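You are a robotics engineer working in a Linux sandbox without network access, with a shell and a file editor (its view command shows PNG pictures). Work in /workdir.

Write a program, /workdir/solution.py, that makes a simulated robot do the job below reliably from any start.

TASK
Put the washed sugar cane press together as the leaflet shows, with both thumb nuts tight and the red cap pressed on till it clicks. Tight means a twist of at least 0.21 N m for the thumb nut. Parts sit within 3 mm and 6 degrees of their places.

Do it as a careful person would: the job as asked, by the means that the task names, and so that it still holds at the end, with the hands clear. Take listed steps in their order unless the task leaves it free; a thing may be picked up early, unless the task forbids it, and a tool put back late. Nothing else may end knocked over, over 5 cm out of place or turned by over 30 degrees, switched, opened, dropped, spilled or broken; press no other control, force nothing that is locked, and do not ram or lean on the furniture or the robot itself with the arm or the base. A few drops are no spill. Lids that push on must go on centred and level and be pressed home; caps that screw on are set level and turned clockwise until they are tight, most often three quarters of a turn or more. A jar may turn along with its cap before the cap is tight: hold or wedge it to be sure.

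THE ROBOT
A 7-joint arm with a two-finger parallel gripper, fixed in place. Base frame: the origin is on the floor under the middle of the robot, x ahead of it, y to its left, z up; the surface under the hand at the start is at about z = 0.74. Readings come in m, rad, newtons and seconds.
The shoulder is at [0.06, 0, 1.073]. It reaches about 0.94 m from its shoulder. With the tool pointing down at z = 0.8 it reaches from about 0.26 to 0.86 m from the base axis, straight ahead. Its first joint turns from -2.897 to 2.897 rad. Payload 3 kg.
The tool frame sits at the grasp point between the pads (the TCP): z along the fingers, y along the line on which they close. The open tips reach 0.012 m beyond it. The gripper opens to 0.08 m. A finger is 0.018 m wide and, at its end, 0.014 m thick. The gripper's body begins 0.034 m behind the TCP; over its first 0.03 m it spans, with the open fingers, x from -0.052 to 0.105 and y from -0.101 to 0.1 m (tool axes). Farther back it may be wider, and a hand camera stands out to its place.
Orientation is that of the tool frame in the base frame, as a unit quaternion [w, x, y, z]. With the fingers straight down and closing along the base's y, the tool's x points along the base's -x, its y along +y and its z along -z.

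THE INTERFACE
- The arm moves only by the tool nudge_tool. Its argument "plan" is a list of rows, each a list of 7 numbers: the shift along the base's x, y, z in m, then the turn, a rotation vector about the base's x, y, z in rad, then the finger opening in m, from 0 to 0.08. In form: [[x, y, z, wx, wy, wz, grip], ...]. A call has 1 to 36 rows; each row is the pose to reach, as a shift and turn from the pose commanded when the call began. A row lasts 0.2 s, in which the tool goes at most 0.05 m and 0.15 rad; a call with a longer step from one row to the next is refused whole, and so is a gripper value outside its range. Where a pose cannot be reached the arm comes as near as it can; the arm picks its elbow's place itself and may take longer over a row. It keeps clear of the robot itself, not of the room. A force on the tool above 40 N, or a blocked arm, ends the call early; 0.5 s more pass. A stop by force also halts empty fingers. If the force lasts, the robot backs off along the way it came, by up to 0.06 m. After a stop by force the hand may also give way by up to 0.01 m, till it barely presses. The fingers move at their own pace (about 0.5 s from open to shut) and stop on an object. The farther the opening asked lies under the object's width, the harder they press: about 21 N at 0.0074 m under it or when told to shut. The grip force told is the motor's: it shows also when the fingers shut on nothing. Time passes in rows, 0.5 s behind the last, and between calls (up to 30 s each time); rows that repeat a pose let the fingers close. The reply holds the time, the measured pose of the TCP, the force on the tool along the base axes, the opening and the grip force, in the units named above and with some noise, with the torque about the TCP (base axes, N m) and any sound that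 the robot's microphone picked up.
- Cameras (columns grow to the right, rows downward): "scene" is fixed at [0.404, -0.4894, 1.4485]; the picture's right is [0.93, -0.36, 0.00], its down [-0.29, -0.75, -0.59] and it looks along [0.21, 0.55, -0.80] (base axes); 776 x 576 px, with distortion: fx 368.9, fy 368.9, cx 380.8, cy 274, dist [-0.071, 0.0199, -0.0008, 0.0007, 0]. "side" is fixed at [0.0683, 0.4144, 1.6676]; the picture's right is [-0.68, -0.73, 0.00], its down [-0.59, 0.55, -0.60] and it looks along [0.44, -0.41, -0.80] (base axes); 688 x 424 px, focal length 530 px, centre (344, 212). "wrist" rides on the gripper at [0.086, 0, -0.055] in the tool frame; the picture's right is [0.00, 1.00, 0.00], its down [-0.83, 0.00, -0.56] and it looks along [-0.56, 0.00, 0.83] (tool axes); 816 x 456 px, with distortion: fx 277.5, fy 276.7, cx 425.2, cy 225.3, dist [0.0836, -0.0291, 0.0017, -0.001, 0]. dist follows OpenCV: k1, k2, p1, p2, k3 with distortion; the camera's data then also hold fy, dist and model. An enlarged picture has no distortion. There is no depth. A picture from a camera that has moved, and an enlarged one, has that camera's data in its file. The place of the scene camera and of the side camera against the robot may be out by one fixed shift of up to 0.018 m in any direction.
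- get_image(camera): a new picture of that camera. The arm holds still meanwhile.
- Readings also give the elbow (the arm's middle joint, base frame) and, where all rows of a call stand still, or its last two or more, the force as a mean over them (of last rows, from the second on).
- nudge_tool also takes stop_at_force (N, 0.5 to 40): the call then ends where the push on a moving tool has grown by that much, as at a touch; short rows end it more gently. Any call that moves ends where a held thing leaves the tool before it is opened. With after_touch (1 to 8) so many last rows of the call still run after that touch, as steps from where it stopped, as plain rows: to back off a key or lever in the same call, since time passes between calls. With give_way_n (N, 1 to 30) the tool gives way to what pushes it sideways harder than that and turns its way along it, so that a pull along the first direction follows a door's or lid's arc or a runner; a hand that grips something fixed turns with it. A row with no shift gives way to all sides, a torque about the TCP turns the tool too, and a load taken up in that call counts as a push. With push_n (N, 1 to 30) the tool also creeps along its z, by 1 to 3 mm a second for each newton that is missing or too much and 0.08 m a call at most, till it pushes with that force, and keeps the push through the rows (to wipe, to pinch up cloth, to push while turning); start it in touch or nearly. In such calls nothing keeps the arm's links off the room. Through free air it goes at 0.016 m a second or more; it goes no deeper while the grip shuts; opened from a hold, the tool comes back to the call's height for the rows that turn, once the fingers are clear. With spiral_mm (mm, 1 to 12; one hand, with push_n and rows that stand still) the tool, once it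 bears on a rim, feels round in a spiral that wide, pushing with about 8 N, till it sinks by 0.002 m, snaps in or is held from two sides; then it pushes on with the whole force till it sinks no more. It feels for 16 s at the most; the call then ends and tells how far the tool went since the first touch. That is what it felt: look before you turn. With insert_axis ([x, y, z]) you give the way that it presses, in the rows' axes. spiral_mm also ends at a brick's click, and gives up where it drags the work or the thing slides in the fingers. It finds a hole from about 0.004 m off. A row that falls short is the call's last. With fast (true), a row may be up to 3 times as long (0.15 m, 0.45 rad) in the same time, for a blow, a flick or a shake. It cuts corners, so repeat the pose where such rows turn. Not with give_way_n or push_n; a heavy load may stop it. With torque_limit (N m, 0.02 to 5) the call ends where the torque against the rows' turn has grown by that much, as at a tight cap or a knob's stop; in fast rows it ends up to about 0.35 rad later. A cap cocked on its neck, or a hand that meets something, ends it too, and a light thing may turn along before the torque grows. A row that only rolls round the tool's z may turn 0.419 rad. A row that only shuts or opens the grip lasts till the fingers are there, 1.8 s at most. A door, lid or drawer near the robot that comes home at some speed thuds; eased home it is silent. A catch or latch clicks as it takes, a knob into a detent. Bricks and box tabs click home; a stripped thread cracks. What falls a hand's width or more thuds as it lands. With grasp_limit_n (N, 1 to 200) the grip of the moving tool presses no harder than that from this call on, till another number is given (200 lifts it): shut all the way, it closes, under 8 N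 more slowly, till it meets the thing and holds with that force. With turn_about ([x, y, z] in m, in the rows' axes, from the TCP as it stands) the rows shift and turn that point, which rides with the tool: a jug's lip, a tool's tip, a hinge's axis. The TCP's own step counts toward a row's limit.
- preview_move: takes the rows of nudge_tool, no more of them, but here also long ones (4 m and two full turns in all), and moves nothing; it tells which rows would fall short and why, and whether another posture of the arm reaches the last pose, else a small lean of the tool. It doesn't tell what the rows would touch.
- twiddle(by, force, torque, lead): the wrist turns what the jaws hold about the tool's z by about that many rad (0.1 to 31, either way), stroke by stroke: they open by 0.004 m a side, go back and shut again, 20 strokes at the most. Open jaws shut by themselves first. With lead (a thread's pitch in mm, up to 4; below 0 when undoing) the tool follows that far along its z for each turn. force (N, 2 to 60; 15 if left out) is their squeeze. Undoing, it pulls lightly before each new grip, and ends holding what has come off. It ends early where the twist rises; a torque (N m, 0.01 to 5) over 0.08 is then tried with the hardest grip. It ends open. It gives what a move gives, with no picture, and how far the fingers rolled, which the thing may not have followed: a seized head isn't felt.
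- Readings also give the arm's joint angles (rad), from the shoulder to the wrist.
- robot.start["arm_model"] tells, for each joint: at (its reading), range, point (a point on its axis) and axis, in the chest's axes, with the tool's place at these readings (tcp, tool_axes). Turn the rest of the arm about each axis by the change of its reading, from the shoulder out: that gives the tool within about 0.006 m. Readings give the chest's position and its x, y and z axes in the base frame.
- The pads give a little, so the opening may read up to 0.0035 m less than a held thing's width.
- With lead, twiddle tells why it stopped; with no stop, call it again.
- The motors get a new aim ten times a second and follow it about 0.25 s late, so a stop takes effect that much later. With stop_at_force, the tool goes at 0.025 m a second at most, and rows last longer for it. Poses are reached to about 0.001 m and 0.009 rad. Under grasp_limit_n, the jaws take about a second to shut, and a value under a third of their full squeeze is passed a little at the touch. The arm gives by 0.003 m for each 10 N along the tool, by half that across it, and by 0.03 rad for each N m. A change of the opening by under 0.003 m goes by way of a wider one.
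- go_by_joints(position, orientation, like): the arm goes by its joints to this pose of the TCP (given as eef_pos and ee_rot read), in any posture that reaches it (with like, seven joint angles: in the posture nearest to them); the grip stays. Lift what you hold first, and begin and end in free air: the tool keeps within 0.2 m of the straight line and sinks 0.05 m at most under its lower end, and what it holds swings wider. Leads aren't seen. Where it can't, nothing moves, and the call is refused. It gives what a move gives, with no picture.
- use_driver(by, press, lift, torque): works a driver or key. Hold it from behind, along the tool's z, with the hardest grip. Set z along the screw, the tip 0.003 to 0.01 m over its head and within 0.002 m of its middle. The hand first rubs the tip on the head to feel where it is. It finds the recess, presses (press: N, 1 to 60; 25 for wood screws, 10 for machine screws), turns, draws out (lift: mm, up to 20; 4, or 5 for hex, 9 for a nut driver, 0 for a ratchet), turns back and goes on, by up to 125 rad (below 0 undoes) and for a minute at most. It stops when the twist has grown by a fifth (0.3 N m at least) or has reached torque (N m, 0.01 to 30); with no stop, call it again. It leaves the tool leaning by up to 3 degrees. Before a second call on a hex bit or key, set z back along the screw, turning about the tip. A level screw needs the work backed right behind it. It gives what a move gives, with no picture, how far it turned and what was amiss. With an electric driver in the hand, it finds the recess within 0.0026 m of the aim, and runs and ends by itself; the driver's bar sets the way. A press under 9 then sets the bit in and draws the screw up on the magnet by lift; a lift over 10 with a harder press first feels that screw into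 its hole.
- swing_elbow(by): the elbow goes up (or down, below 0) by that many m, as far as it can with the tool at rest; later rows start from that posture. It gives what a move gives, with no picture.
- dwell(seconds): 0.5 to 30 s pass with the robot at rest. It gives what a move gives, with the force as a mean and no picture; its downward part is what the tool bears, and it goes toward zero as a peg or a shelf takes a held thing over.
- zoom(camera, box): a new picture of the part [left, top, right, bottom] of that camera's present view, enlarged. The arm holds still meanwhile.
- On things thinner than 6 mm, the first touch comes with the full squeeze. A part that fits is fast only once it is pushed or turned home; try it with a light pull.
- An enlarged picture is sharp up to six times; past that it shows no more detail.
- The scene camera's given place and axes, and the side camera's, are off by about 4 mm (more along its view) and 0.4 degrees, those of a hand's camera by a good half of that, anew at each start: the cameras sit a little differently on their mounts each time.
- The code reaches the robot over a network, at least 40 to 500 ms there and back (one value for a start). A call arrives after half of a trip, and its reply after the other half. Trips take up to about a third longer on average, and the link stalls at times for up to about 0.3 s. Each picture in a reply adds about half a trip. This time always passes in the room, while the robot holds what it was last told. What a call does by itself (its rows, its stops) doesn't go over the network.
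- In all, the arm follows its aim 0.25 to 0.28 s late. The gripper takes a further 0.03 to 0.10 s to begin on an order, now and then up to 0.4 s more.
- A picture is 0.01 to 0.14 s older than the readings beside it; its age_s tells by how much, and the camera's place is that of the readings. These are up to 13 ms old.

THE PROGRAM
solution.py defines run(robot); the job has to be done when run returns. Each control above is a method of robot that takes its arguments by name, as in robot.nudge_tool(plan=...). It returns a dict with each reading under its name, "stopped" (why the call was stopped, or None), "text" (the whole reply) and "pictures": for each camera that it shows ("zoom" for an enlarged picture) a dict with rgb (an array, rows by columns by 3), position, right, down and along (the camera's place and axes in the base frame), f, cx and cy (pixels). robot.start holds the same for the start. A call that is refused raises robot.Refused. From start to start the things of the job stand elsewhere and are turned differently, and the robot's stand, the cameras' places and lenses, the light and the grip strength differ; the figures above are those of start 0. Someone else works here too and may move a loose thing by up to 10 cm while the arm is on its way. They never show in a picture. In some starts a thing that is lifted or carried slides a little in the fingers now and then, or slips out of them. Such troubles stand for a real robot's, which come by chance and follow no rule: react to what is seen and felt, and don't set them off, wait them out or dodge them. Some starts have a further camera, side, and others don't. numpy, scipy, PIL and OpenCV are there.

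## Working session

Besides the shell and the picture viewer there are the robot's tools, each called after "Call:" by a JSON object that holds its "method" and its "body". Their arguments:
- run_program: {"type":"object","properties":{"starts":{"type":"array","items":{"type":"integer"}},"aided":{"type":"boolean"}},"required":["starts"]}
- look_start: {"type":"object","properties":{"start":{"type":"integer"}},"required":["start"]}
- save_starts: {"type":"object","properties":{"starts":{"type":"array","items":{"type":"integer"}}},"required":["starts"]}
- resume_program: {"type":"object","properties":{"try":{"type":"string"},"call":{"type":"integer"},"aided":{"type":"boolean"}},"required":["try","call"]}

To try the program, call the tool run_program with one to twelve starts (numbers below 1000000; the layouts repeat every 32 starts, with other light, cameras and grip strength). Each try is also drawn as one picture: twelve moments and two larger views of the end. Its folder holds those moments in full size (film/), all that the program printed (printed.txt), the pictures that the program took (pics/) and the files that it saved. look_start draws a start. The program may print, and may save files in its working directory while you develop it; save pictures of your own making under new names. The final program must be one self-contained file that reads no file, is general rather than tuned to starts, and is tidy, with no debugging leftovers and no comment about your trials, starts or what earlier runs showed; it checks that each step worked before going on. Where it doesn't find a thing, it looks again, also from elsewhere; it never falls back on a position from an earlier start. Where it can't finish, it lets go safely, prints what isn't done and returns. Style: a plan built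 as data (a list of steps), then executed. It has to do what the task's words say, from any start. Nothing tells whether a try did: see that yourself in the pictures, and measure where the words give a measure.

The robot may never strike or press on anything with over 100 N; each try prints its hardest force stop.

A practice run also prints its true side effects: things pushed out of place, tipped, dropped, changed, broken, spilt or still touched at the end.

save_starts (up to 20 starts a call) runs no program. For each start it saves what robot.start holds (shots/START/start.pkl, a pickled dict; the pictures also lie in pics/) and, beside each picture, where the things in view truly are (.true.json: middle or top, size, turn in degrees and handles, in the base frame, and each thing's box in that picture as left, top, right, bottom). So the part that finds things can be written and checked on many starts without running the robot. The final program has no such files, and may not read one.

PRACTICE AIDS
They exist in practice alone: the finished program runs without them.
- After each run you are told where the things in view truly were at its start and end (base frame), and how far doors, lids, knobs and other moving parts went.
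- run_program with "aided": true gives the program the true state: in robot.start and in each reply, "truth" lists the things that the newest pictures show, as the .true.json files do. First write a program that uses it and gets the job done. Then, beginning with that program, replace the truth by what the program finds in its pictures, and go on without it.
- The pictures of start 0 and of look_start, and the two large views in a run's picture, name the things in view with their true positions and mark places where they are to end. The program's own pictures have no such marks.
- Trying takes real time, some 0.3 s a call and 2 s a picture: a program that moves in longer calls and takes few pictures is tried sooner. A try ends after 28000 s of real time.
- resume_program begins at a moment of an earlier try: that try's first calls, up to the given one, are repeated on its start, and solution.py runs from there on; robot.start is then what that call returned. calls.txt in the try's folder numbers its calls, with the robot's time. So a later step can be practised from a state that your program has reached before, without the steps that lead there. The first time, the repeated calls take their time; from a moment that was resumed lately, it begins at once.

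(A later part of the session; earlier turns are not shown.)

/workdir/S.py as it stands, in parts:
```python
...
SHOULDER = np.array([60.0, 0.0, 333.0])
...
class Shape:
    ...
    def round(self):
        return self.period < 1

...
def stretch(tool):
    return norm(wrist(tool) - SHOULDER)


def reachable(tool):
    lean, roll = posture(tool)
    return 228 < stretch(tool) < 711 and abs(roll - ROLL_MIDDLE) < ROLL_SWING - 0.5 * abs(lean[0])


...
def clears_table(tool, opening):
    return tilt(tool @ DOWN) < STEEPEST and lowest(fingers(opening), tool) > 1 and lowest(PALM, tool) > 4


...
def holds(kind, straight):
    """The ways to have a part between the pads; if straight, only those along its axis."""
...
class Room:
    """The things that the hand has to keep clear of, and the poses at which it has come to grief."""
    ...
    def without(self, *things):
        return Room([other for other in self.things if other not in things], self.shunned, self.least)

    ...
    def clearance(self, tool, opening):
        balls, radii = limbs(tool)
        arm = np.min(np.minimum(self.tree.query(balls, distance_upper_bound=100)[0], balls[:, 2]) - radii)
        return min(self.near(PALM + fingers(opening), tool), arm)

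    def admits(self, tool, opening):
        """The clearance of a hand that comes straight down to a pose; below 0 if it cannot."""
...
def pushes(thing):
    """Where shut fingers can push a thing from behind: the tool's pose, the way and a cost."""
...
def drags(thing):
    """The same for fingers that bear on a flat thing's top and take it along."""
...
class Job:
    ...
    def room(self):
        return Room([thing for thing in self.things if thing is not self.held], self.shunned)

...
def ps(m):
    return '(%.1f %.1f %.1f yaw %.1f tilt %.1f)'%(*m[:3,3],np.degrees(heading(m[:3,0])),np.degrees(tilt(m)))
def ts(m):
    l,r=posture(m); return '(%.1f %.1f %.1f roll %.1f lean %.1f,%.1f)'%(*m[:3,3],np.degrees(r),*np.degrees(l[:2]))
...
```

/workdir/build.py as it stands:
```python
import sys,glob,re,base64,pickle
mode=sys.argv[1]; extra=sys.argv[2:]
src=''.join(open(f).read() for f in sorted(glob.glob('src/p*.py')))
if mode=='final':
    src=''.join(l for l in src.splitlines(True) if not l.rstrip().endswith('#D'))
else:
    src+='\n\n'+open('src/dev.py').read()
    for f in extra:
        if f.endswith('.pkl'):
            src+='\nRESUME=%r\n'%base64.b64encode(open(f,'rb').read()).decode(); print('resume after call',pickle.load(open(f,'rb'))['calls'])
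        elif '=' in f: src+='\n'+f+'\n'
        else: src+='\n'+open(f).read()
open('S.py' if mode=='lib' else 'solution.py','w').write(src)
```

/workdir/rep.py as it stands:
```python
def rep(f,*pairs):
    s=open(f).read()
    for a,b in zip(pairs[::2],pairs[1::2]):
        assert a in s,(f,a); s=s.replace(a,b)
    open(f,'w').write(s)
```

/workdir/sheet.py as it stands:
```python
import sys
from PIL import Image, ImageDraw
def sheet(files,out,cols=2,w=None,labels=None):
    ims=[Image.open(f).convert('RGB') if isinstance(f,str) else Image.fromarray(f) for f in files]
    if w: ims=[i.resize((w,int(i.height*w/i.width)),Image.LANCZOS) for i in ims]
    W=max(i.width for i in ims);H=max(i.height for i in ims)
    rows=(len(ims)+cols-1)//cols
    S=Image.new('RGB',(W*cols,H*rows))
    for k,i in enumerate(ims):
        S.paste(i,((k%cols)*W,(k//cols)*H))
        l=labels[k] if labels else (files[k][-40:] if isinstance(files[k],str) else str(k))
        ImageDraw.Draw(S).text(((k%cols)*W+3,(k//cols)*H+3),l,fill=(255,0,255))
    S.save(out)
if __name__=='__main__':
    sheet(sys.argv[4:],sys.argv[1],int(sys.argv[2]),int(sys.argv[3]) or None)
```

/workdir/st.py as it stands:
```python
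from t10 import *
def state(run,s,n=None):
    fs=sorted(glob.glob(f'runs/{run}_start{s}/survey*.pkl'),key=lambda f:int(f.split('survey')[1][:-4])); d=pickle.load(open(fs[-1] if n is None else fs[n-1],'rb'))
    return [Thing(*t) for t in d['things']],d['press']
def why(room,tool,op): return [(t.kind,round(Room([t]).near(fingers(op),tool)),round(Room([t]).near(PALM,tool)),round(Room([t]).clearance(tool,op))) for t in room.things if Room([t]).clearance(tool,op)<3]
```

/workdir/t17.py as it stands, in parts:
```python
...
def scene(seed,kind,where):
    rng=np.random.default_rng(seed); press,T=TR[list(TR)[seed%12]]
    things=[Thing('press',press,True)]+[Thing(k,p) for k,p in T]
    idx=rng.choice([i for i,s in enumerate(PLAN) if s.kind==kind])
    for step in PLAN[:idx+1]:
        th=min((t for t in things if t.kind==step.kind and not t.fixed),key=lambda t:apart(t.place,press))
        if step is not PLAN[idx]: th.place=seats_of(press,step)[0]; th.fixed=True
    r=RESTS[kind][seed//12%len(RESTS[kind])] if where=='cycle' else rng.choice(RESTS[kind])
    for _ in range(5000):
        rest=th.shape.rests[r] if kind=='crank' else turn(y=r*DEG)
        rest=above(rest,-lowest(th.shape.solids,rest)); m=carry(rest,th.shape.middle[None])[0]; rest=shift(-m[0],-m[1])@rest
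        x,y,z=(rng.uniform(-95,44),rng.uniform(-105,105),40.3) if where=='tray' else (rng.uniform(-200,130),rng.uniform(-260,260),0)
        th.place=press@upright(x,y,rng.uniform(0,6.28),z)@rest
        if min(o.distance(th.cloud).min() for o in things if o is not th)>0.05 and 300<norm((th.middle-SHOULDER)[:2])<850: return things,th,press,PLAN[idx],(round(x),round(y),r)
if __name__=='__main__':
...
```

```bash
cd /workdir && grep -c "looked like" runs/021_start27/log.txt; grep "grip .* roller" runs/021_start27/log.txt | cut -c1-60 | awk '{print $2,$4,$5}' | uniq | head -12 | tr '\n' ';'; python3 build.py dev MAXT=12 && grep -c "_slippy" solution.py; python3 -c "import ast;ast.parse(open('solution.py').read())"; cat summ.py
```

```text
0
short (256.9 492.6;short (257.7 493.0;short (84.0 666.4;short (84.6 666.9;short (105.9 687.3;short (105.8 687.3;long (240.9 830.0;long (241.4 830.6;long (-38.3 607.0;long (-38.9 608.0;long (-50.6 671.6;long (-50.5 671.3;0
import sys,glob,re
for d in sorted(glob.glob(f'runs/{sys.argv[1]}_start*'),key=lambda d:int(d.split('start')[1])):
    L=open(d+'/log.txt').read().splitlines(); step=''; o=[]
    for l in L:
        if l.startswith('STEP'): step=l.split()[1]
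        if l.startswith('TROUBLE'): o.append('[%s]%s'%(step,l[8:].replace('the ','')))
        if l.startswith('DROP '): o.append('DROP'+l.split('[')[1][:-1].replace(' ',''))
        m=re.search(r'passed its limit at (\d+)',l)
        if m: o.append('[%s]STOP%s'%(step,m.group(1)))
        if 'leant on' in l: o.append('[%s]LEANT'%step)
    G=[int(x) for l in L for x in re.findall(r' G(\d+) ',l)]
    tw=''.join('T' if 'asked for' in l else '.' for l in L if ' tw ' in l)
    ck=[float(l.split()[2]) for l in L if re.match(r' +fit\d+ check',l)]
    print(d.split('start')[1],'L%d'%(int(d.split('start')[1])%32),'last',step,'G%s'%(sorted(G)[len(G)//2] if G else '-'),tw,'minchk %.2f'%min(ck or [0]),'moves',sum(l.startswith(' grip') and not l.endswith('False') for l in L)//2,'|','; '.join(o),'|',(open(d+"/printed.txt").read().strip().splitlines() or [""])[-1][:60])
```

Call:
{"method": "run_program", "body": {"starts": [128,129,130,131,132,133,134,135,136,137,138,139]}}

```text
start 128: the program ran to its end; ended at 1106 s after 375 calls; force stops 0; side effects: none; picture: runs/023_start128/film.png
truly, at the start (base frame, m): juice strainer middle [0.532, -0.346, 0.751], turned -131.0 degrees; bronze bushing middle [0.7, 0.006, 0.751], turned -61.0 degrees; bronze bushing middle [0.558, -0.432, 0.751], turned -84.0 degrees; bronze bushing middle [0.39, -0.034, 0.751], turned 98.0 degrees; short roller middle [0.385, 0.284, 0.793], turned -67.0 degrees; short roller middle [0.832, 0.341, 0.762], turned 70.0 degrees; long roller middle [0.731, 0.094, 0.802], turned -6.0 degrees; top plate middle [0.546, 0.226, 0.746], turned -85.0 degrees; gear middle [0.446, -0.219, 0.747], turned -126.0 degrees; gear middle [0.715, -0.128, 0.747], turned -83.0 degrees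; gear middle [0.561, -0.206, 0.747], turned 155.0 degrees; crank middle [0.475, 0.212, 0.771], turned -87.0 degrees; thumb nut middle [0.395, 0.103, 0.746], turned 48.0 degrees; thumb nut middle [0.49, -0.075, 0.746], turned -147.0 degrees; crank cap middle [0.437, -0.351, 0.748], turned 73.0 degrees
truly, at the end (base frame, m): juice strainer middle [0.54, -0.02, 0.792], turned -121.0 degrees; bronze bushing middle [0.594, -0.02, 0.793], turned -55.0 degrees; bronze bushing middle [0.627, -0.056, 0.793], turned 27.0 degrees; bronze bushing middle [0.626, 0.016, 0.793], turned 127.0 degrees; short roller middle [0.627, 0.016, 0.839], turned -97.0 degrees; short roller middle [0.627, -0.056, 0.839], turned 36.0 degrees; long roller middle [0.594, -0.02, 0.849], turned -90.0 degrees; top plate middle [0.61, -0.02, 0.867], turned -90.0 degrees; gear middle [0.627, -0.056, 0.88], turned 158.0 degrees; gear middle [0.595, -0.02, 0.88], turned -150.0 degrees; gear middle [0.627, 0.016, 0.88], turned 141.0 degrees; crank middle [0.553, -0.044, 0.916], turned -150.0 degrees; thumb nut middle [0.61, 0.068, 0.879], turned -5.0 degrees; thumb nut middle [0.61, -0.108, 0.879], turned -169.0 degrees; crank cap middle [0.594, -0.02, 0.91], turned 103.0 degrees; leaflet middle [0.889, -0.099, 0.873], turned -85.0 degrees
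The press is put together.

start 129: the program ran to its end; ended at 1091 s after 319 calls; force stops 0; side effects: none; picture: runs/023_start129/film.png
truly, at the start (base frame, m): juice strainer middle [0.666, -0.039, 0.751], turned -176.0 degrees; bronze bushing middle [0.803, 0.311, 0.751], turned 78.0 degrees; bronze bushing middle [0.503, 0.21, 0.751], turned -119.0 degrees; bronze bushing middle [0.355, 0.316, 0.751], turned 30.0 degrees; short roller middle [0.051, 0.625, 0.793], turned 124.0 degrees; short roller middle [0.293, 0.293, 0.793], turned 138.0 degrees; long roller middle [0.477, 0.556, 0.802], turned -146.0 degrees; top plate middle [0.103, 0.461, 0.746], turned 138.0 degrees; gear middle [0.558, 0.433, 0.747], turned 111.0 degrees; gear middle [0.654, 0.238, 0.747], turned 178.0 degrees; gear middle [0.569, 0.136, 0.747], turned 29.0 degrees; crank middle [0.225, 0.53, 0.771], turned 122.0 degrees; thumb nut middle [0.717, 0.097, 0.746], turned -60.0 degrees; thumb nut middle [0.424, 0.14, 0.746], turned -5.0 degrees; crank cap middle [0.479, 0.094, 0.748], turned -33.0 degrees
truly, at the end (base frame, m): juice strainer middle [0.432, 0.332, 0.792], turned -174.0 degrees; bronze bushing middle [0.517, 0.368, 0.793], turned -175.0 degrees; bronze bushing middle [0.467, 0.419, 0.793], turned -98.0 degrees; bronze bushing middle [0.469, 0.371, 0.793], turned -16.0 degrees; short roller middle [0.517, 0.368, 0.839], turned 57.0 degrees; short roller middle [0.467, 0.42, 0.839], turned -177.0 degrees; long roller middle [0.469, 0.371, 0.848], turned -106.0 degrees; top plate middle [0.48, 0.382, 0.867], turned -45.0 degrees; gear middle [0.47, 0.371, 0.88], turned -106.0 degrees; gear middle [0.467, 0.419, 0.88], turned -174.0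 degrees; gear middle [0.517, 0.369, 0.88], turned -67.0 degrees; crank middle [0.456, 0.325, 0.916], turned -106.0 degrees; thumb nut middle [0.543, 0.32, 0.879], turned -86.0 degrees; thumb nut middle [0.418, 0.444, 0.879], turned -1.0 degrees; crank cap middle [0.469, 0.371, 0.91], turned -23.0 degrees; leaflet middle [0.694, 0.571, 0.873], turned -43.0 degrees
The press is put together.

start 130: the program ran to its end; ended at 1392 s after 398 calls; force stops 0; side effects: none; picture: runs/023_start130/film.png
truly, at the start (base frame, m): juice strainer middle [0.596, 0.09, 0.751], turned -123.0 degrees; bronze bushing middle [0.304, -0.045, 0.751], turned 116.0 degrees; bronze bushing middle [0.638, -0.012, 0.751], turned 152.0 degrees; bronze bushing middle [0.59, 0.157, 0.751], turned 83.0 degrees; short roller middle [0.661, 0.501, 0.793], turned -50.0 degrees; short roller middle [0.638, 0.375, 0.793], turned -103.0 degrees; long roller middle [0.371, 0.499, 0.802], turned -84.0 degrees; top plate middle [0.443, 0.469, 0.746], turned -90.0 degrees; gear middle [0.58, -0.116, 0.747], turned 143.0 degrees; gear middle [0.454, -0.17, 0.747], turned -30.0 degrees; gear middle [0.355, 0.121, 0.747], turned 40.0 degrees; crank middle [0.336, 0.33, 0.771], turned 170.0 degrees; thumb nut middle [0.524, 0.083, 0.746], turned -36.0 degrees; thumb nut middle [0.429, 0.03, 0.746], turned -122.0 degrees; crank cap middle [0.73, -0.116, 0.748], turned 53.0 degrees; roller holder middle [0.54, 0.53, 0.75], turned -90.0 degrees
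truly, at the end (base frame, m): juice strainer middle [0.44, 0.23, 0.792], turned 117.0 degrees; bronze bushing middle [0.526, 0.194, 0.793], turned -159.0 degrees; bronze bushing middle [0.526, 0.266, 0.793], turned -168.0 degrees; bronze bushing middle [0.494, 0.23, 0.793], turned -48.0 degrees; short roller middle [0.526, 0.193, 0.839], turned -54.0 degrees; short roller middle [0.526, 0.266, 0.839], turned -127.0 degrees; long roller middle [0.494, 0.23, 0.849], turned -91.0 degrees; top plate middle [0.51, 0.23, 0.867], turned -90.0 degrees; gear middle [0.527, 0.266, 0.88], turned 171.0 degrees; gear middle [0.526, 0.193, 0.88], turned 68.0 degrees; gear middle [0.494, 0.23, 0.88], turned -31.0 degrees; crank middle [0.452, 0.206, 0.916], turned -151.0 degrees; thumb nut middle [0.51, 0.142, 0.879], turned -146.0 degrees; thumb nut middle [0.51, 0.318, 0.879], turned -28.0 degrees; crank cap middle [0.494, 0.23, 0.91], turned 123.0 degrees; leaflet middle [0.793, 0.141, 0.873], turned -86.0 degrees
plate: the fingers met something on their way down to the plate
The press is put together.

start 131: the program ran to its end; ended at 1489 s after 514 calls; force stops 0; side effects: none; picture: runs/023_start131/film.png
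truly, at the start (base frame, m): juice strainer middle [0.726, 0.096, 0.751], turned -155.0 degrees; bronze bushing middle [0.677, -0.012, 0.751], turned -166.0 degrees; bronze bushing middle [0.784, 0.335, 0.751], turned 22.0 degrees; bronze bushing middle [0.701, 0.314, 0.751], turned 44.0 degrees; short roller middle [0.381, 0.302, 0.793], turned -103.0 degrees; short roller middle [0.481, 0.689, 0.793], turned -166.0 degrees; long roller middle [0.232, 0.392, 0.802], turned -164.0 degrees; top plate middle [0.316, 0.502, 0.746], turned -42.0 degrees; gear middle [0.82, 0.202, 0.747], turned -105.0 degrees; gear middle [0.647, 0.16, 0.747], turned 34.0 degrees; gear middle [0.516, 0.526, 0.747], turned -170.0 degrees; crank middle [0.242, 0.472, 0.771], turned -45.0 degrees; thumb nut middle [0.549, 0.116, 0.746], turned 48.0 degrees; thumb nut middle [0.447, 0.243, 0.746], turned 93.0 degrees; crank cap middle [0.618, 0.067, 0.748], turned -107.0 degrees; roller holder middle [0.36, 0.615, 0.75], turned -45.0 degrees
truly, at the end (base frame, m): juice strainer middle [0.502, 0.333, 0.792], turned -89.0 degrees; bronze bushing middle [0.537, 0.419, 0.793], turned -96.0 degrees; bronze bushing middle [0.589, 0.368, 0.793], turned 120.0 degrees; bronze bushing middle [0.54, 0.371, 0.793], turned -18.0 degrees; short roller middle [0.537, 0.419, 0.839], turned -57.0 degrees; short roller middle [0.589, 0.368, 0.839], turned 177.0 degrees; long roller middle [0.54, 0.371, 0.849], turned -107.0 degrees; top plate middle [0.551, 0.383, 0.867], turned -45.0 degrees; gear middle [0.537, 0.419, 0.88], turned -53.0 degrees; gear middle [0.541, 0.371, 0.88], turned 13.0 degrees; gear middle [0.589, 0.368, 0.88], turned -126.0 degrees; crank middle [0.527, 0.325, 0.916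], turned -107.0 degrees; thumb nut middle [0.614, 0.32, 0.879], turned 19.0 degrees; thumb nut middle [0.489, 0.444, 0.879], turned 136.0 degrees; crank cap middle [0.541, 0.371, 0.91], turned -28.0 degrees; leaflet middle [0.787, 0.557, 0.873], turned -42.0 degrees
strainer: the strainer slipped out of the fingers
plate: the gear slipped out of the fingers
gear: the gear slipped out of the fingers
The press is put together.

start 132: the program ran to its end; ended at 1409 s after 479 calls; force stops 0; side effects: none; picture: runs/023_start132/film.png
truly, at the start (base frame, m): juice strainer middle [0.585, 0.14, 0.751], turned 20.0 degrees; bronze bushing middle [0.779, 0.194, 0.751], turned 24.0 degrees; bronze bushing middle [0.686, 0.162, 0.751], turned -83.0 degrees; bronze bushing middle [0.665, 0.36, 0.751], turned 14.0 degrees; short roller middle [0.273, 0.289, 0.793], turned -20.0 degrees; short roller middle [0.598, 0.46, 0.793], turned 171.0 degrees; long roller middle [0.36, 0.267, 0.802], turned 29.0 degrees; top plate middle [0.326, 0.423, 0.746], turned -53.0 degrees; gear middle [0.604, -0.031, 0.747], turned 104.0 degrees; gear middle [0.727, -0.11, 0.747], turned -154.0 degrees; gear middle [0.776, 0.083, 0.747], turned 93.0 degrees; crank middle [0.18, 0.413, 0.771], turned -3.0 degrees; thumb nut middle [0.495, 0.157, 0.746], turned -159.0 degrees; thumb nut middle [0.42, 0.22, 0.746], turned -68.0 degrees; crank cap middle [0.903, 0.092, 0.748], turned 51.0 degrees
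truly, at the end (base frame, m): juice strainer middle [0.502, 0.262, 0.792], turned -50.0 degrees; bronze bushing middle [0.589, 0.298, 0.793], turned 49.0 degrees; bronze bushing middle [0.538, 0.348, 0.793], turned 131.0 degrees; bronze bushing middle [0.54, 0.3, 0.793], turned -73.0 degrees; short roller middle [0.589, 0.297, 0.839], turned -39.0 degrees; short roller middle [0.538, 0.348, 0.839], turned -171.0 degrees; long roller middle [0.54, 0.3, 0.849], turned 13.0 degrees; top plate middle [0.552, 0.311, 0.867], turned -45.0 degrees; gear middle [0.538, 0.348, 0.88], turned -174.0 degrees; gear middle [0.589, 0.297, 0.88], turned -36.0 degrees; gear middle [0.541, 0.3, 0.88], turned 13.0 degrees; crank middle [0.526, 0.254, 0.916], turned -107.0 degrees; thumb nut middle [0.614, 0.249, 0.879], turned 134.0 degrees; thumb nut middle [0.489, 0.374, 0.879], turned -83.0 degrees; crank cap middle [0.54, 0.3, 0.91], turned 60.0 degrees; leaflet middle [0.802, 0.474, 0.873], turned -45.0 degrees
bushing: the bushing slipped out of the fingers
bushing: the fingers did not close on the bushing
gear: the gear slipped out of the fingers
The press is put together.

start 133: the program ran to its end; ended at 1032 s after 362 calls; force stops 0; side effects: none; picture: runs/023_start133/film.png
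truly, at the start (base frame, m): juice strainer middle [0.487, -0.146, 0.751], turned 137.0 degrees; bronze bushing middle [0.615, -0.382, 0.751], turned 167.0 degrees; bronze bushing middle [0.558, -0.47, 0.751], turned 68.0 degrees; bronze bushing middle [0.485, -0.374, 0.751], turned 93.0 degrees; short roller middle [0.466, 0.209, 0.793], turned -39.0 degrees; short roller middle [0.555, 0.348, 0.793], turned -126.0 degrees; long roller middle [0.495, -0.012, 0.802], turned 47.0 degrees; top plate middle [0.654, 0.196, 0.746], turned -91.0 degrees; gear middle [0.83, -0.165, 0.747], turned 53.0 degrees; gear middle [0.817, -0.424, 0.747], turned 165.0 degrees; gear middle [0.646, -0.238, 0.747], turned 42.0 degrees; crank middle [0.557, 0.202, 0.771], turned -77.0 degrees; thumb nut middle [0.586, -0.131, 0.746], turned 164.0 degrees; thumb nut middle [0.771, -0.499, 0.746], turned 39.0 degrees; crank cap middle [0.565, -0.371, 0.748], turned -71.0 degrees
truly, at the end (base frame, m): juice strainer middle [0.64, -0.07, 0.792], turned 97.0 degrees; bronze bushing middle [0.694, -0.07, 0.793], turned -76.0 degrees; bronze bushing middle [0.727, -0.106, 0.793], turned 178.0 degrees; bronze bushing middle [0.727, -0.034, 0.793], turned 163.0 degrees; short roller middle [0.727, -0.034, 0.839], turned -39.0 degrees; short roller middle [0.726, -0.106, 0.839], turned -168.0 degrees; long roller middle [0.694, -0.07, 0.849], turned 91.0 degrees; top plate middle [0.71, -0.07, 0.867], turned -90.0 degrees; gear middle [0.695, -0.07, 0.88], turned -149.0 degrees; gear middle [0.726, -0.106, 0.88], turned 69.0 degrees; gear middle [0.727, -0.034, 0.88], turned 21.0 degrees; crank middle [0.653, -0.095, 0.916], turned -149.0 degrees; thumb nut middle [0.71, 0.018, 0.879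], turned 130.0 degrees; thumb nut middle [0.71, -0.158, 0.879], turned 69.0 degrees; crank cap middle [0.695, -0.07, 0.91], turned -70.0 degrees; leaflet middle [1.002, -0.011, 0.873], turned -89.0 degrees
The press is put together.

start 134: the program ran to its end; ended at 1545 s after 381 calls; force stops 0; side effects: none; picture: runs/023_start134/film.png
truly, at the start (base frame, m): juice strainer middle [0.526, -0.1, 0.751], turned -82.0 degrees; bronze bushing middle [0.626, -0.044, 0.751], turned -174.0 degrees; bronze bushing middle [0.623, -0.143, 0.751], turned -99.0 degrees; bronze bushing middle [0.718, -0.234, 0.751], turned -66.0 degrees; short roller middle [0.48, 0.076, 0.793], turned 65.0 degrees; short roller middle [0.728, 0.311, 0.793], turned -133.0 degrees; long roller middle [0.724, 0.527, 0.802], turned 27.0 degrees; top plate middle [0.515, 0.453, 0.746], turned -117.0 degrees; gear middle [0.516, -0.307, 0.747], turned 103.0 degrees; gear middle [0.823, -0.255, 0.747], turned 174.0 degrees; gear middle [0.695, -0.097, 0.747], turned -158.0 degrees; crank middle [0.398, 0.337, 0.771], turned 96.0 degrees; thumb nut middle [0.421, 0.229, 0.746], turned -38.0 degrees; thumb nut middle [0.454, -0.011, 0.746], turned -110.0 degrees; crank cap middle [0.542, -0.186, 0.748], turned 133.0 degrees
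truly, at the end (base frame, m): juice strainer middle [0.541, 0.13, 0.792], turned -112.0 degrees; bronze bushing middle [0.594, 0.13, 0.793], turned -126.0 degrees; bronze bushing middle [0.626, 0.165, 0.793], turned -54.0 degrees; bronze bushing middle [0.627, 0.093, 0.793], turned 14.0 degrees; short roller middle [0.626, 0.165, 0.839], turned 108.0 degrees; short roller middle [0.627, 0.093, 0.839], turned -144.0 degrees; long roller middle [0.594, 0.129, 0.849], turned 31.0 degrees; top plate middle [0.61, 0.129, 0.867], turned -90.0 degrees; gear middle [0.626, 0.165, 0.88], turned 171.0 degrees; gear middle [0.627, 0.093, 0.88], turned 39.0 degrees; gear middle [0.594, 0.13, 0.88], turned -149.0 degrees; crank middle [0.553, 0.105, 0.916], turned -149.0 degrees; thumb nut middle [0.61, 0.042, 0.879], turned -15.0 degrees; thumb nut middle [0.61, 0.218, 0.879], turned 168.0 degrees; crank cap middle [0.594, 0.129, 0.91], turned 144.0 degrees; leaflet middle [0.899, 0.235, 0.873], turned -91.0 degrees
nut: the nut did not come tight
The press is put together.

start 135: the program ran to its end; ended at 1289 s after 362 calls; force stops 0; side effects: none; picture: runs/023_start135/film.png
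truly, at the start (base frame, m): juice strainer middle [0.681, 0.191, 0.751], turned -177.0 degrees; bronze bushing middle [0.458, 0.499, 0.751], turned -42.0 degrees; bronze bushing middle [0.646, 0.453, 0.751], turned 176.0 degrees; bronze bushing middle [0.444, 0.401, 0.751], turned 7.0 degrees; short roller middle [0.262, 0.781, 0.793], turned 48.0 degrees; short roller middle [0.315, 0.726, 0.793], turned 82.0 degrees; long roller middle [0.345, 0.644, 0.802], turned -18.0 degrees; top plate middle [0.097, 0.675, 0.746], turned 134.0 degrees; gear middle [0.562, 0.117, 0.747], turned -143.0 degrees; gear middle [0.536, 0.235, 0.747], turned -108.0 degrees; gear middle [0.39, 0.17, 0.747], turned -64.0 degrees; crank middle [-0.009, 0.626, 0.771], turned -144.0 degrees; thumb nut middle [0.343, 0.27, 0.746], turned 80.0 degrees; thumb nut middle [0.202, 0.438, 0.746], turned 90.0 degrees; crank cap middle [0.246, 0.402, 0.748], turned -112.0 degrees
truly, at the end (base frame, m): juice strainer middle [0.29, 0.474, 0.792], turned 173.0 degrees; bronze bushing middle [0.377, 0.51, 0.793], turned -120.0 degrees; bronze bushing middle [0.325, 0.561, 0.793], turned -10.0 degrees; short roller middle [0.377, 0.51, 0.839], turned 81.0 degrees; short roller middle [0.326, 0.561, 0.839], turned 98.0 degrees; long roller middle [0.328, 0.513, 0.849], turned -104.0 degrees; top plate middle [0.339, 0.524, 0.867], turned -45.0 degrees; gear middle [0.377, 0.51, 0.88], turned -36.0 degrees; gear middle [0.328, 0.513, 0.88], turned -164.0 degrees; gear middle [0.326, 0.561, 0.88], turned -24.0 degrees; crank middle [0.317, 0.466, 0.916], turned -103.0 degrees; thumb nut middle [0.402, 0.461, 0.879], turned 24.0 degrees; thumb nut middle [0.277, 0.585, 0.879], turned 151.0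 degrees; crank cap middle [0.328, 0.513, 0.91], turned 147.0 degrees; leaflet middle [0.53, 0.74, 0.873], turned -42.0 degrees; roller holder middle [0.148, 0.757, 0.75], turned -45.0 degrees
The press is put together.

start 136: the program ran to its end; ended at 1414 s after 439 calls; force stops 0; side effects: none; picture: runs/023_start136/film.png
truly, at the start (base frame, m): juice strainer middle [0.773, -0.465, 0.751], turned 169.0 degrees; bronze bushing middle [0.467, -0.158, 0.751], turned 103.0 degrees; bronze bushing middle [0.579, -0.346, 0.751], turned -162.0 degrees; bronze bushing middle [0.484, -0.328, 0.751], turned 143.0 degrees; short roller middle [0.772, 0.01, 0.793], turned 52.0 degrees; short roller middle [0.82, 0.15, 0.793], turned -122.0 degrees; long roller middle [0.427, 0.178, 0.802], turned -53.0 degrees; top plate middle [0.556, 0.244, 0.746], turned -78.0 degrees; gear middle [0.682, -0.311, 0.747], turned 15.0 degrees; gear middle [0.498, -0.444, 0.747], turned -99.0 degrees; gear middle [0.756, -0.114, 0.747], turned -7.0 degrees; crank middle [0.489, -0.073, 0.771], turned -174.0 degrees; thumb nut middle [0.607, -0.271, 0.746], turned 144.0 degrees; thumb nut middle [0.628, -0.625, 0.746], turned -4.0 degrees; crank cap middle [0.516, -0.136, 0.748], turned -124.0 degrees
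truly, at the end (base frame, m): juice strainer middle [0.59, -0.12, 0.792], turned 159.0 degrees; bronze bushing middle [0.644, -0.12, 0.793], turned -120.0 degrees; bronze bushing middle [0.676, -0.084, 0.793], turned -90.0 degrees; bronze bushing middle [0.676, -0.156, 0.793], turned -119.0 degrees; short roller middle [0.676, -0.084, 0.839], turned 79.0 degrees; short roller middle [0.676, -0.156, 0.839], turned -114.0 degrees; long roller middle [0.644, -0.12, 0.848], turned -148.0 degrees; top plate middle [0.66, -0.12, 0.867], turned -90.0 degrees; gear middle [0.645, -0.12, 0.88], turned -149.0 degrees; gear middle [0.676, -0.156, 0.88], turned 9.0 degrees; gear middle [0.676, -0.084, 0.88], turned -159.0 degrees; crank middle [0.604, -0.146, 0.916], turned -148.0 degrees; thumb nut middle [0.66, -0.032, 0.879], turned -149.0 degrees; thumb nut middle [0.66, -0.208, 0.879], turned 70.0 degrees; crank cap middle [0.644, -0.12, 0.91], turned -72.0 degrees; leaflet middle [0.933, -0.132, 0.873], turned -94.0 degrees
long roller: the fingers did not close on the cap
The press is put together.

start 137: the program crashed; ended at 2393 s after 741 calls; force stops 0; side effects: none; picture: runs/023_start137/film.png
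truly, at the start (base frame, m): juice strainer middle [0.538, -0.172, 0.751], turned -68.0 degrees; bronze bushing middle [0.853, -0.113, 0.751], turned 116.0 degrees; bronze bushing middle [0.523, -0.005, 0.751], turned 56.0 degrees; bronze bushing middle [0.766, -0.18, 0.751], turned -2.0 degrees; short roller middle [0.495, 0.09, 0.793], turned -170.0 degrees; short roller middle [0.822, 0.45, 0.793], turned 3.0 degrees; long roller middle [0.84, 0.236, 0.802], turned 33.0 degrees; top plate middle [0.612, 0.328, 0.746], turned -92.0 degrees; gear middle [0.481, -0.292, 0.747], turned -129.0 degrees; gear middle [0.676, -0.19, 0.747], turned -111.0 degrees; gear middle [0.799, 0.071, 0.747], turned -172.0 degrees; crank middle [0.503, 0.28, 0.771], turned 128.0 degrees; thumb nut middle [0.746, -0.239, 0.746], turned -7.0 degrees; thumb nut middle [0.877, -0.296, 0.746], turned -1.0 degrees; crank cap middle [0.659, -0.379, 0.748], turned -48.0 degrees
truly, at the end (base frame, m): juice strainer middle [0.64, -0.02, 0.792], turned -99.0 degrees; bronze bushing middle [0.726, -0.056, 0.793], turned 147.0 degrees; bronze bushing middle [0.726, 0.016, 0.793], turned 157.0 degrees; bronze bushing middle [0.693, -0.02, 0.793], turned -56.0 degrees; short roller middle [0.726, 0.016, 0.839], turned 173.0 degrees; short roller middle [0.726, -0.056, 0.839], turned -50.0 degrees; long roller middle [0.693, -0.02, 0.848], turned 33.0 degrees; top plate middle [0.709, -0.02, 0.867], turned -90.0 degrees; gear middle [0.726, 0.017, 0.88], turned -69.0 degrees; gear middle [0.693, -0.02, 0.88], turned -90.0 degrees; gear middle [0.882, 0.016, 0.747], turned 176.0 degrees; crank middle [0.503, 0.28, 0.771], turned 128.0 degrees; thumb nut middle [0.71, 0.068, 0.879], turned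 -79.0 degrees; thumb nut middle [0.71, -0.108, 0.879], turned -95.0 degrees; crank cap middle [0.659, -0.379, 0.748], turned -48.0 degrees; leaflet middle [1.036, -0.018, 0.873], turned -92.0 degrees
gear: the gear slipped out of the fingers
gear: the gear slipped out of the fingers
gear: the hand finds no way to grip the gear
gear: the hand finds no way to grip the gear
gear: the hand finds no way to grip the gear
gear: the hand finds no way to grip the gear
gear: the hand finds no way to grip the gear
gear: the hand finds no way to grip the gear
gear: the hand finds no way to grip the gear
gear: the hand finds no way to grip the gear
gear: the hand finds no way to grip the gear
gear: the hand finds no way to grip the gear
gear: the hand finds no way to grip the gear
too many troubles

start 138: the program ran to its end; ended at 1759 s after 535 calls; force stops 0; side effects: none; picture: runs/023_start138/film.png
truly, at the start (base frame, m): juice strainer middle [0.452, 0.131, 0.751], turned 38.0 degrees; bronze bushing middle [0.723, 0.23, 0.751], turned 27.0 degrees; bronze bushing middle [0.631, -0.115, 0.751], turned -22.0 degrees; bronze bushing middle [0.541, -0.016, 0.751], turned 128.0 degrees; short roller middle [0.287, 0.308, 0.793], turned 3.0 degrees; short roller middle [0.424, 0.452, 0.762], turned 53.0 degrees; long roller middle [0.369, 0.249, 0.802], turned 2.0 degrees; top plate middle [0.188, 0.48, 0.746], turned -60.0 degrees; gear middle [0.662, 0.179, 0.747], turned 161.0 degrees; gear middle [0.808, -0.058, 0.747], turned 123.0 degrees; gear middle [0.708, 0.024, 0.747], turned -25.0 degrees; crank middle [0.159, 0.337, 0.771], turned -22.0 degrees; thumb nut middle [0.624, -0.029, 0.746], turned -144.0 degrees; thumb nut middle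 [0.608, 0.134, 0.746], turned 146.0 degrees; crank cap middle [0.643, 0.058, 0.748], turned -106.0 degrees
truly, at the end (base frame, m): juice strainer middle [0.432, 0.262, 0.792], turned 156.0 degrees; bronze bushing middle [0.469, 0.3, 0.793], turned 51.0 degrees; bronze bushing middle [0.518, 0.297, 0.793], turned -96.0 degrees; bronze bushing middle [0.467, 0.348, 0.793], turned -166.0 degrees; short roller middle [0.467, 0.348, 0.839], turned 9.0 degrees; short roller middle [0.518, 0.297, 0.839], turned 116.0 degrees; long roller middle [0.469, 0.3, 0.849], turned 74.0 degrees; top plate middle [0.481, 0.311, 0.867], turned -45.0 degrees; gear middle [0.469, 0.3, 0.88], turned 73.0 degrees; gear middle [0.518, 0.297, 0.88], turned 54.0 degrees; gear middle [0.468, 0.348, 0.88], turned 66.0 degrees; crank middle [0.457, 0.253, 0.916], turned -105.0 degrees; thumb nut middle [0.543, 0.249, 0.879], turned -90.0 degrees; thumb nut middle [0.419, 0.373, 0.879], turned -168.0 degrees; crank cap middle [0.469, 0.3, 0.91], turned -149.0 degrees; leaflet middle [0.637, 0.548, 0.873], turned -52.0 degrees
strainer: the strainer slipped out of the fingers
bushing: the fingers did not close on the bushing
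bushing: the bushing slipped out of the fingers
The press is put together.

start 139: the program ran to its end; ended at 1289 s after 396 calls; force stops 0; side effects: none; picture: runs/023_start139/film.png
truly, at the start (base frame, m): juice strainer middle [0.714, 0.233, 0.751], turned -39.0 degrees; bronze bushing middle [0.327, 0.159, 0.751], turned -72.0 degrees; bronze bushing middle [0.624, 0.27, 0.751], turned 164.0 degrees; bronze bushing middle [0.558, 0.26, 0.751], turned -44.0 degrees; short roller middle [0.213, 0.362, 0.793], turned 55.0 degrees; short roller middle [0.316, 0.522, 0.764], turned -166.0 degrees; long roller middle [0.225, 0.732, 0.802], turned -138.0 degrees; top plate middle [0.494, 0.464, 0.746], turned 145.0 degrees; gear middle [0.554, 0.175, 0.747], turned 41.0 degrees; gear middle [0.734, 0.061, 0.747], turned -36.0 degrees; gear middle [0.507, 0.032, 0.747], turned 157.0 degrees; crank middle [0.113, 0.521, 0.771], turned 106.0 degrees; thumb nut middle [0.244, 0.233, 0.746], turned -109.0 degrees; thumb nut middle [0.451, 0.125, 0.746], turned 107.0 degrees; crank cap middle [0.636, 0.102, 0.748], turned -88.0 degrees; leaflet middle [0.562, 0.638, 0.873], turned -45.0 degrees
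truly, at the end (base frame, m): juice strainer middle [0.361, 0.333, 0.792], turned -62.0 degrees; bronze bushing middle [0.447, 0.368, 0.793], turned 52.0 degrees; bronze bushing middle [0.396, 0.419, 0.793], turned -175.0 degrees; bronze bushing middle [0.398, 0.371, 0.793], turned -90.0 degrees; short roller middle [0.396, 0.419, 0.839], turned 38.0 degrees; short roller middle [0.447, 0.368, 0.839], turned -37.0 degrees; long roller middle [0.398, 0.371, 0.848], turned -164.0 degrees; top plate middle [0.409, 0.382, 0.867], turned -45.0 degrees; gear middle [0.399, 0.371, 0.88], turned 137.0 degrees; gear middle [0.447, 0.368, 0.88], turned 84.0 degrees; gear middle [0.396, 0.419, 0.88], turned -144.0 degrees; crank middle [0.387, 0.324, 0.916], turned -104.0 degrees; thumb nut middle [0.472, 0.32, 0.879], turned -45.0 degrees; thumb nut middle [0.348, 0.444, 0.879], turned -170.0 degrees; crank cap middle [0.398, 0.371, 0.91], turned 1.0 degrees; leaflet middle [0.562, 0.638, 0.873], turned -45.0 degrees
The press is put together.
```

```bash
cd /workdir && export OMP_NUM_THREADS=1 OPENBLAS_NUM_THREADS=1; python3 summ.py 023 | cut -c1-330; python3 build.py lib; cat t10.py | head -60; cat > tmp/y2.py <<'E'
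import sys; sys.path.insert(0,'.')
from st import *
for run,s,at in (('023',137,(882,16)),('022',101,(909,-156))):
    th,press=state(run,s); g=min(th,key=lambda t:norm(t.place[:2,3]-at)); room=Room(th); o=room.without(g)
    print(s,ps(g.place),[ (t.kind,ps(t.place)) for t in th if t.kind=='leaflet'])
    def rep(name,c):
        c=[(o.clearance(t,op),t,op) for t,op in c if reachable(t) and clears_table(t,op)]
        c.sort(key=lambda x:-x[0]); print(' ',name,len(c))
        for cl,t,op in c[:3]: print('    %.1f adm %.1f'%(cl,o.admits(t,op)),ts(t),round(stretch(t)),why(o,t,op))
    rep('grip',[(g.place@h.tool,h.width+5) for h in holds('gear',False) if abs((g.place@h.tool)[2,1])<0.45])
    rep('drag',[(t,0) for t,w,c in list(drags(g))[::12]])
    rep('push',[(t,0) for t,w,c in pushes(g)])
E
python3 tmp/y2.py; python3 sheet.py tmp/s.png 2 760 runs/023_start137/trouble4_scene.jpg runs/023_start137/trouble4_wrist.jpg
```

```text
128 L0 last 14 G45 ..T...T minchk 0.78 moves 3 |  | The press is put together.
129 L1 last 14 G31 ...T..T minchk 0.79 moves 2 |  | The press is put together.
130 L2 last 14 G39 ..T..T minchk 0.75 moves 5 | [7]fingers met something on their way down to plate | The press is put together.
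131 L3 last 14 G28 ...T..T minchk 0.77 moves 4 | [0]strainer slipped out of fingers; [7]gear slipped out of fingers; [10]gear slipped out of fingers | The press is put together.
132 L4 last 14 G39 ..T..T minchk 0.78 moves 1 | [2]bushing slipped out of fingers; [3]fingers did not close on bushing; [10]gear slipped out of fingers | The press is put together.
133 L5 last 14 G41 ..T..T minchk 0.78 moves 3 |  | The press is put together.
134 L6 last 14 G22 ...T.......T minchk 0.78 moves 2 | [9]nut did not come tight | The press is put together.
135 L7 last 14 G43 .....T..T minchk 0.73 moves 2 |  | The press is put together.
136 L8 last 14 G20 ..T...T minchk 0.79 moves 6 | [6]fingers did not close on cap | The press is put together.
137 L9 last 12 G36 ..T..T minchk 0.75 moves 4 | [10]gear slipped out of fingers; [11]gear slipped out of fingers; [12]hand finds no way to grip gear; [12]hand finds no way to grip gear; [12]hand finds no way to grip gear; [12]hand finds no way to grip gear; [12]hand finds no way to grip gear; [12]hand finds no way to grip gear; 
138 L10 last 14 G45 ..T..T minchk 0.74 moves 3 | [0]strainer slipped out of fingers; [3]fingers did not close on bushing; [3]bushing slipped out of fingers | The press is put together.
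139 L11 last 14 G22 ..T...T minchk 0.77 moves 5 |  | The press is put together.
from t8 import *
def spots_of(press):
    x,y=np.meshgrid(np.arange(-210,170,20.),np.arange(-500,501,20.)); spots=carry(press,np.column_stack([x.ravel(),y.ravel(),0*x.ravel()]))
    r=norm((spots-SHOULDER)[:,:2],axis=1); return spots[(r>400)&(r<700)]
def seats_of(press,step): return [press@upright(*step.at,(step.phase+yaw)*DEG,step.foot) for yaw in np.arange(0,360,step.every)]
def get(things,th,seats,press,o,verbose=False):
    for _ in range(6):
        t=time.time(); room=Room(things)
        try: w=next_move(room,th,seats,spots_of(press))
        except Trouble: o.append('%s STUCK r%d %s t%.0f'%(th.kind,norm((th.place[:3,3]-SHOULDER)[:2]),carry(inv(press),mid(th)[None])[0,:2].round(),time.time()-t)); return None
        if w.place is None: return w.grip
        l,r=posture(w.thing.place@w.grip.tool); l2,r2=posture(w.place@w.grip.tool)
        if verbose or w.grip.cost>7 or w.thing is not th or tilt(th.place)>1 or time.time()-t>5 or not w.grip.width: o.append('%s%s r%d tilt%d>%d lean%d,%d>%d,%d z%.0f c%.0f t%.0f'%('BLOCKER ' if w.thing is not th else '' if w.grip.width else 'SHOVE %d '%apart(w.place,th.place),w.thing.kind,norm((w.thing.place[:3,3]-SHOULDER)[:2]),np.degrees(tilt(w.thing.place)),np.degrees(tilt(w.place)),*np.degrees(l[:2]),*np.degrees(l2[:2]),w.grip.tool[2,3],w.grip.cost,time.time()-t))
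        w.thing.place=come_to_rest(w.thing.shape,w.place)
    o.append('LOOP')
def sim(TT,press,name):
    things=[Thing('press',press,True)]+TT; o=[]; t0=time.time()
    for step in PLAN:
        kind=step.kind; seats=seats_of(press,step)
        th=min((t for t in things if t.kind==kind and not t.fixed),key=lambda t:(not direct(Room(things),t,seats,1),apart(t.place,press)),default=None)
        if th is None: o.append('no '+kind); continue
        g=get(things,th,seats,press,o); room=Room(things)
        if g and g.cost>5: o.append('%s tight %.1f off %d open %d'%(kind,g.cost,g.tool[1,3],g.opening-g.width))
        th.place=room.without(th).best_place(seats,g.tool,g.width+8) if g else seats[0]; th.fixed=True
        if g:
            c=room.without(th).admits(th.place@g.tool,g.width+8)
            if c<0: o.append('seat %s %.1f'%(kind,c))
    print(name,'t%.0f'%(time.time()-t0),'; '.join(o),flush=True)
if __name__=='__main__':
  for s in map(int,sys.argv[1:]):
    d=load(glob.glob(f'runs/*_start{s}/data.pkl')[0])
    sim(true_things(d['truth']),d['press'],s)
137 (880.5 16.4 0.0 yaw -4.6 tilt 0.0) [('leaflet', '(937.0 -13.5 0.0 yaw -2.4 tilt 60.0)')]
  grip 74
    -0.5 adm -0.5 (879.5 16.7 19.9 roll 159.2 lean -3.5,-9.4) 710 [('short roller', 30, 30, 3), ('long roller', 30, 30, 1), ('gear', 30, 30, -1)]
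    -0.5 adm -0.5 (879.5 16.7 19.9 roll -20.8 lean -3.5,-9.4) 710 [('short roller', 30, 19, 3), ('long roller', 30, 30, 1), ('gear', 30, 30, -1)]
    -4.5 adm -4.5 (879.5 16.2 19.9 roll 189.3 lean 1.6,-9.9) 708 [('short roller', 30, 30, 0), ('long roller', 30, 30, -4), ('gear', 30, 30, -1)]
  drag 27
    -4.5 adm -4.5 (883.6 13.3 28.4 roll -45.9 lean -14.4,-13.9) 703 [('nut', 30, 30, -1), ('short roller', 30, 27, 1), ('gear', 30, 29, -4)]
    -4.5 adm -4.5 (883.6 13.3 28.4 roll 134.1 lean -14.4,-13.9) 703 [('nut', 30, 30, -1), ('short roller', 30, 27, 1), ('gear', 30, 29, -4)]
    -8.1 adm -8.1 (881.4 14.8 28.9 roll 119.0 lean -26.2,-14.5) 706 [('press', 30, 12, -1), ('plate', 30, 22, 0), ('nut', 30, 30, -9), ('gear', 30, 21, 0)]
  push 119
    -4.0 adm -4.0 (833.9 24.3 16.7 roll 78.6 lean -4.9,1.0) 699 [('press', 30, -4, -4), ('plate', 30, -3, -3), ('bushing', 30, -3, -3), ('short roller', 30, -3, -3)]
    -4.1 adm -4.1 (833.9 24.3 17.4 roll 78.6 lean -9.8,2.0) 703 [('press', 30, -2, -2), ('plate', 30, -4, -4), ('bushing', 30, -2, -2), ('short roller', 30, -4, -4)]
    -4.1 adm -4.1 (833.9 24.3 17.4 roll -101.4 lean -9.8,2.0) 703 [('press', 30, -2, -2), ('plate', 30, -4, -4), ('bushing', 30, -2, -2), ('short roller', 30, -4, -4)]
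101 (909.0 -155.9 0.0 yaw -6.4 tilt 0.0) [('leaflet', '(929.9 -8.2 -0.0 yaw 5.1 tilt 60.0)')]
  grip 14
    -50.7 adm -50.7 (907.5 -156.1 16.6 roll 199.1 lean 9.8,-28.4) 710 [('press', 30, 30, -41), ('plate', 30, 30, -40), ('nut', 30, 30, -51), ('short roller', 30, 30, -40), ('short roller', 30, 30, -3), ('long roller', 30, 30, -28), ('gear', 30, 30, -22)]
    -52.9 adm -52.9 (904.7 -150.5 19.8 roll 138.7 lean -33.0,-37.6) 706 [('press', 30, 11, -19), ('plate', 30, 13, -52), ('bushing', 30, 30, -9), ('bushing', 30, 30, -24), ('nut', 30, 30, -3), ('short roller', 30, 24, -43), ('short roller', 30, 13, -42), ('long roller', 30, 30, -55), ('gear', 30, 30, -51), ('leaflet', 4, -5, -5)]
    -55.0 adm -55.0 (906.1 -152.3 17.9 roll 138.8 lean -32.9,-37.6) 708 [('press', 30, 11, -22), ('plate', 30, 13, -55), ('bushing', 30, 30, -11), ('bushing', 30, 30, -27), ('nut', 30, 30, -4), ('short roller', 30, 26, -44), ('short roller', 30, 13, -41), ('long roller', 30, 30, -57), ('gear', 30, 30, -50), ('leaflet', 4, -5, -5)]
  drag 6
    -40.0 adm -40.0 (910.8 -155.9 28.9 roll 190.4 lean 5.4,-29.5) 707 [('press', 30, 30, -31), ('plate', 30, 30, -30), ('nut', 30, 30, -40), ('short roller', 30, 30, -40), ('short roller', 30, 30, -13), ('long roller', 30, 30, -30), ('gear', 30, 30, -28)]
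    -40.0 adm -40.0 (910.8 -155.9 28.9 roll 10.4 lean 5.4,-29.5) 707 [('press', 30, 12, -31), ('plate', 30, 30, -30), ('nut', 30, 30, -40), ('short roller', 30, 30, -40), ('short roller', 30, 30, -13), ('long roller', 30, 30, -30), ('gear', 30, 30, -28)]
    -43.9 adm -43.9 (910.6 -156.8 28.9 roll -19.6 lean -10.0,-28.3) 710 [('press', 30, 23, -7), ('plate', 30, 30, -29), ('nut', 30, 30, -18), ('nut', 30, 30, 2), ('short roller', 30, 30, -40), ('short roller', 30, 30, -35), ('long roller', 30, 30, -43), ('gear', 30, 30, -41)]
  push 12
    -41.3 adm -41.3 (910.1 -108.6 18.7 roll 5.9 lean 2.6,-24.9) 709 [('press', 30, 13, -7), ('plate', 30, 30, -23), ('nut', 30, 30, -19), ('nut', 30, 30, 2), ('short roller', 30, 28, -40), ('short roller', 30, 30, -35), ('long roller', 30, 30, -41), ('gear', 30, 30, -27)]
    -41.3 adm -41.3 (910.1 -108.6 18.7 roll 185.9 lean 2.6,-24.9) 709 [('press', 30, 30, -7), ('plate', 30, 30, -23), ('nut', 30, 30, -19), ('nut', 30, 30, 2), ('short roller', 30, 30, -40), ('short roller', 30, 30, -35), ('long roller', 30, 30, -41), ('gear', 30, 30, -27)]
    -50.9 adm -50.9 (899.7 -202.2 18.9 roll 182.2 lean 1.1,-30.0) 707 [('press', 30, 30, -43), ('plate', 30, 30, -39), ('nut', 30, 30, -51), ('short roller', 30, 30, -42), ('short roller', 30, 30, 1), ('long roller', 30, 30, -24), ('gear', 30, 30, -28)]
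```

View /workdir/tmp/s.png

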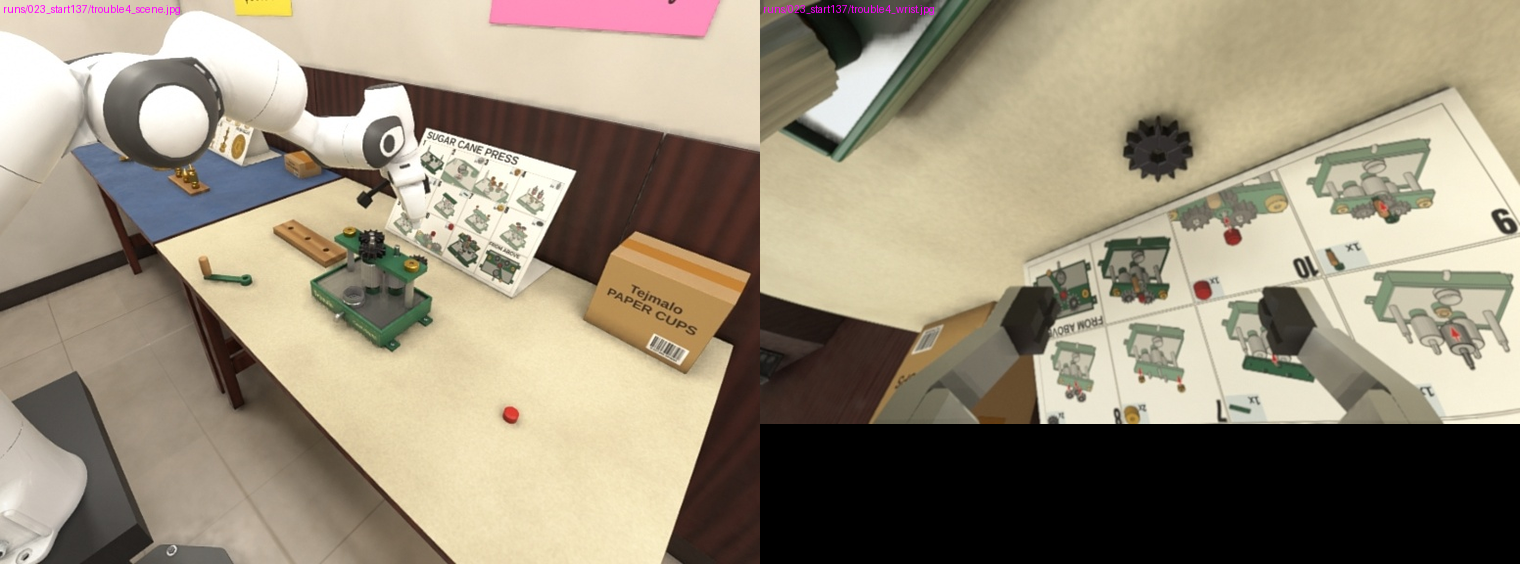

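```bash
cd /workdir && export OMP_NUM_THREADS=1 OPENBLAS_NUM_THREADS=1; python3 - <<'E'
from rep import rep
rep('t17.py',"(rng.uniform(-200,130),rng.uniform(-260,260),0)","(rng.uniform(60,215),rng.uniform(-200,200),0) if where=='back' else (rng.uniform(-200,130),rng.uniform(-260,260),0)",
"[:2])<850:","[:2])<900:",
"(round(x),round(y),r)","(round(x),round(y),int(r),round(norm((th.middle-SHOULDER)[:2])))")
E
(timeout 560 python3 t17.py back gear 0 36 > tmp/a.txt &  timeout 560 python3 t17.py back nut,cap 0 24 > tmp/b.txt; wait); cat tmp/a.txt tmp/b.txt
```

```text
gear 34/36 t1 9:(104,41,0,673) 19:(204,-90,0,741)
nut 21/24 t5 9:(104,41,0,673)B 18:(171,-88,180,828) 19:(204,-90,180,741)
cap 18/24 t5 5:(68,-47,90,648) 9:(104,41,180,673) 10:(92,131,90,776) 17:(85,23,90,681) 18:(171,-88,90,828) 19:(204,-90,180,741)
```

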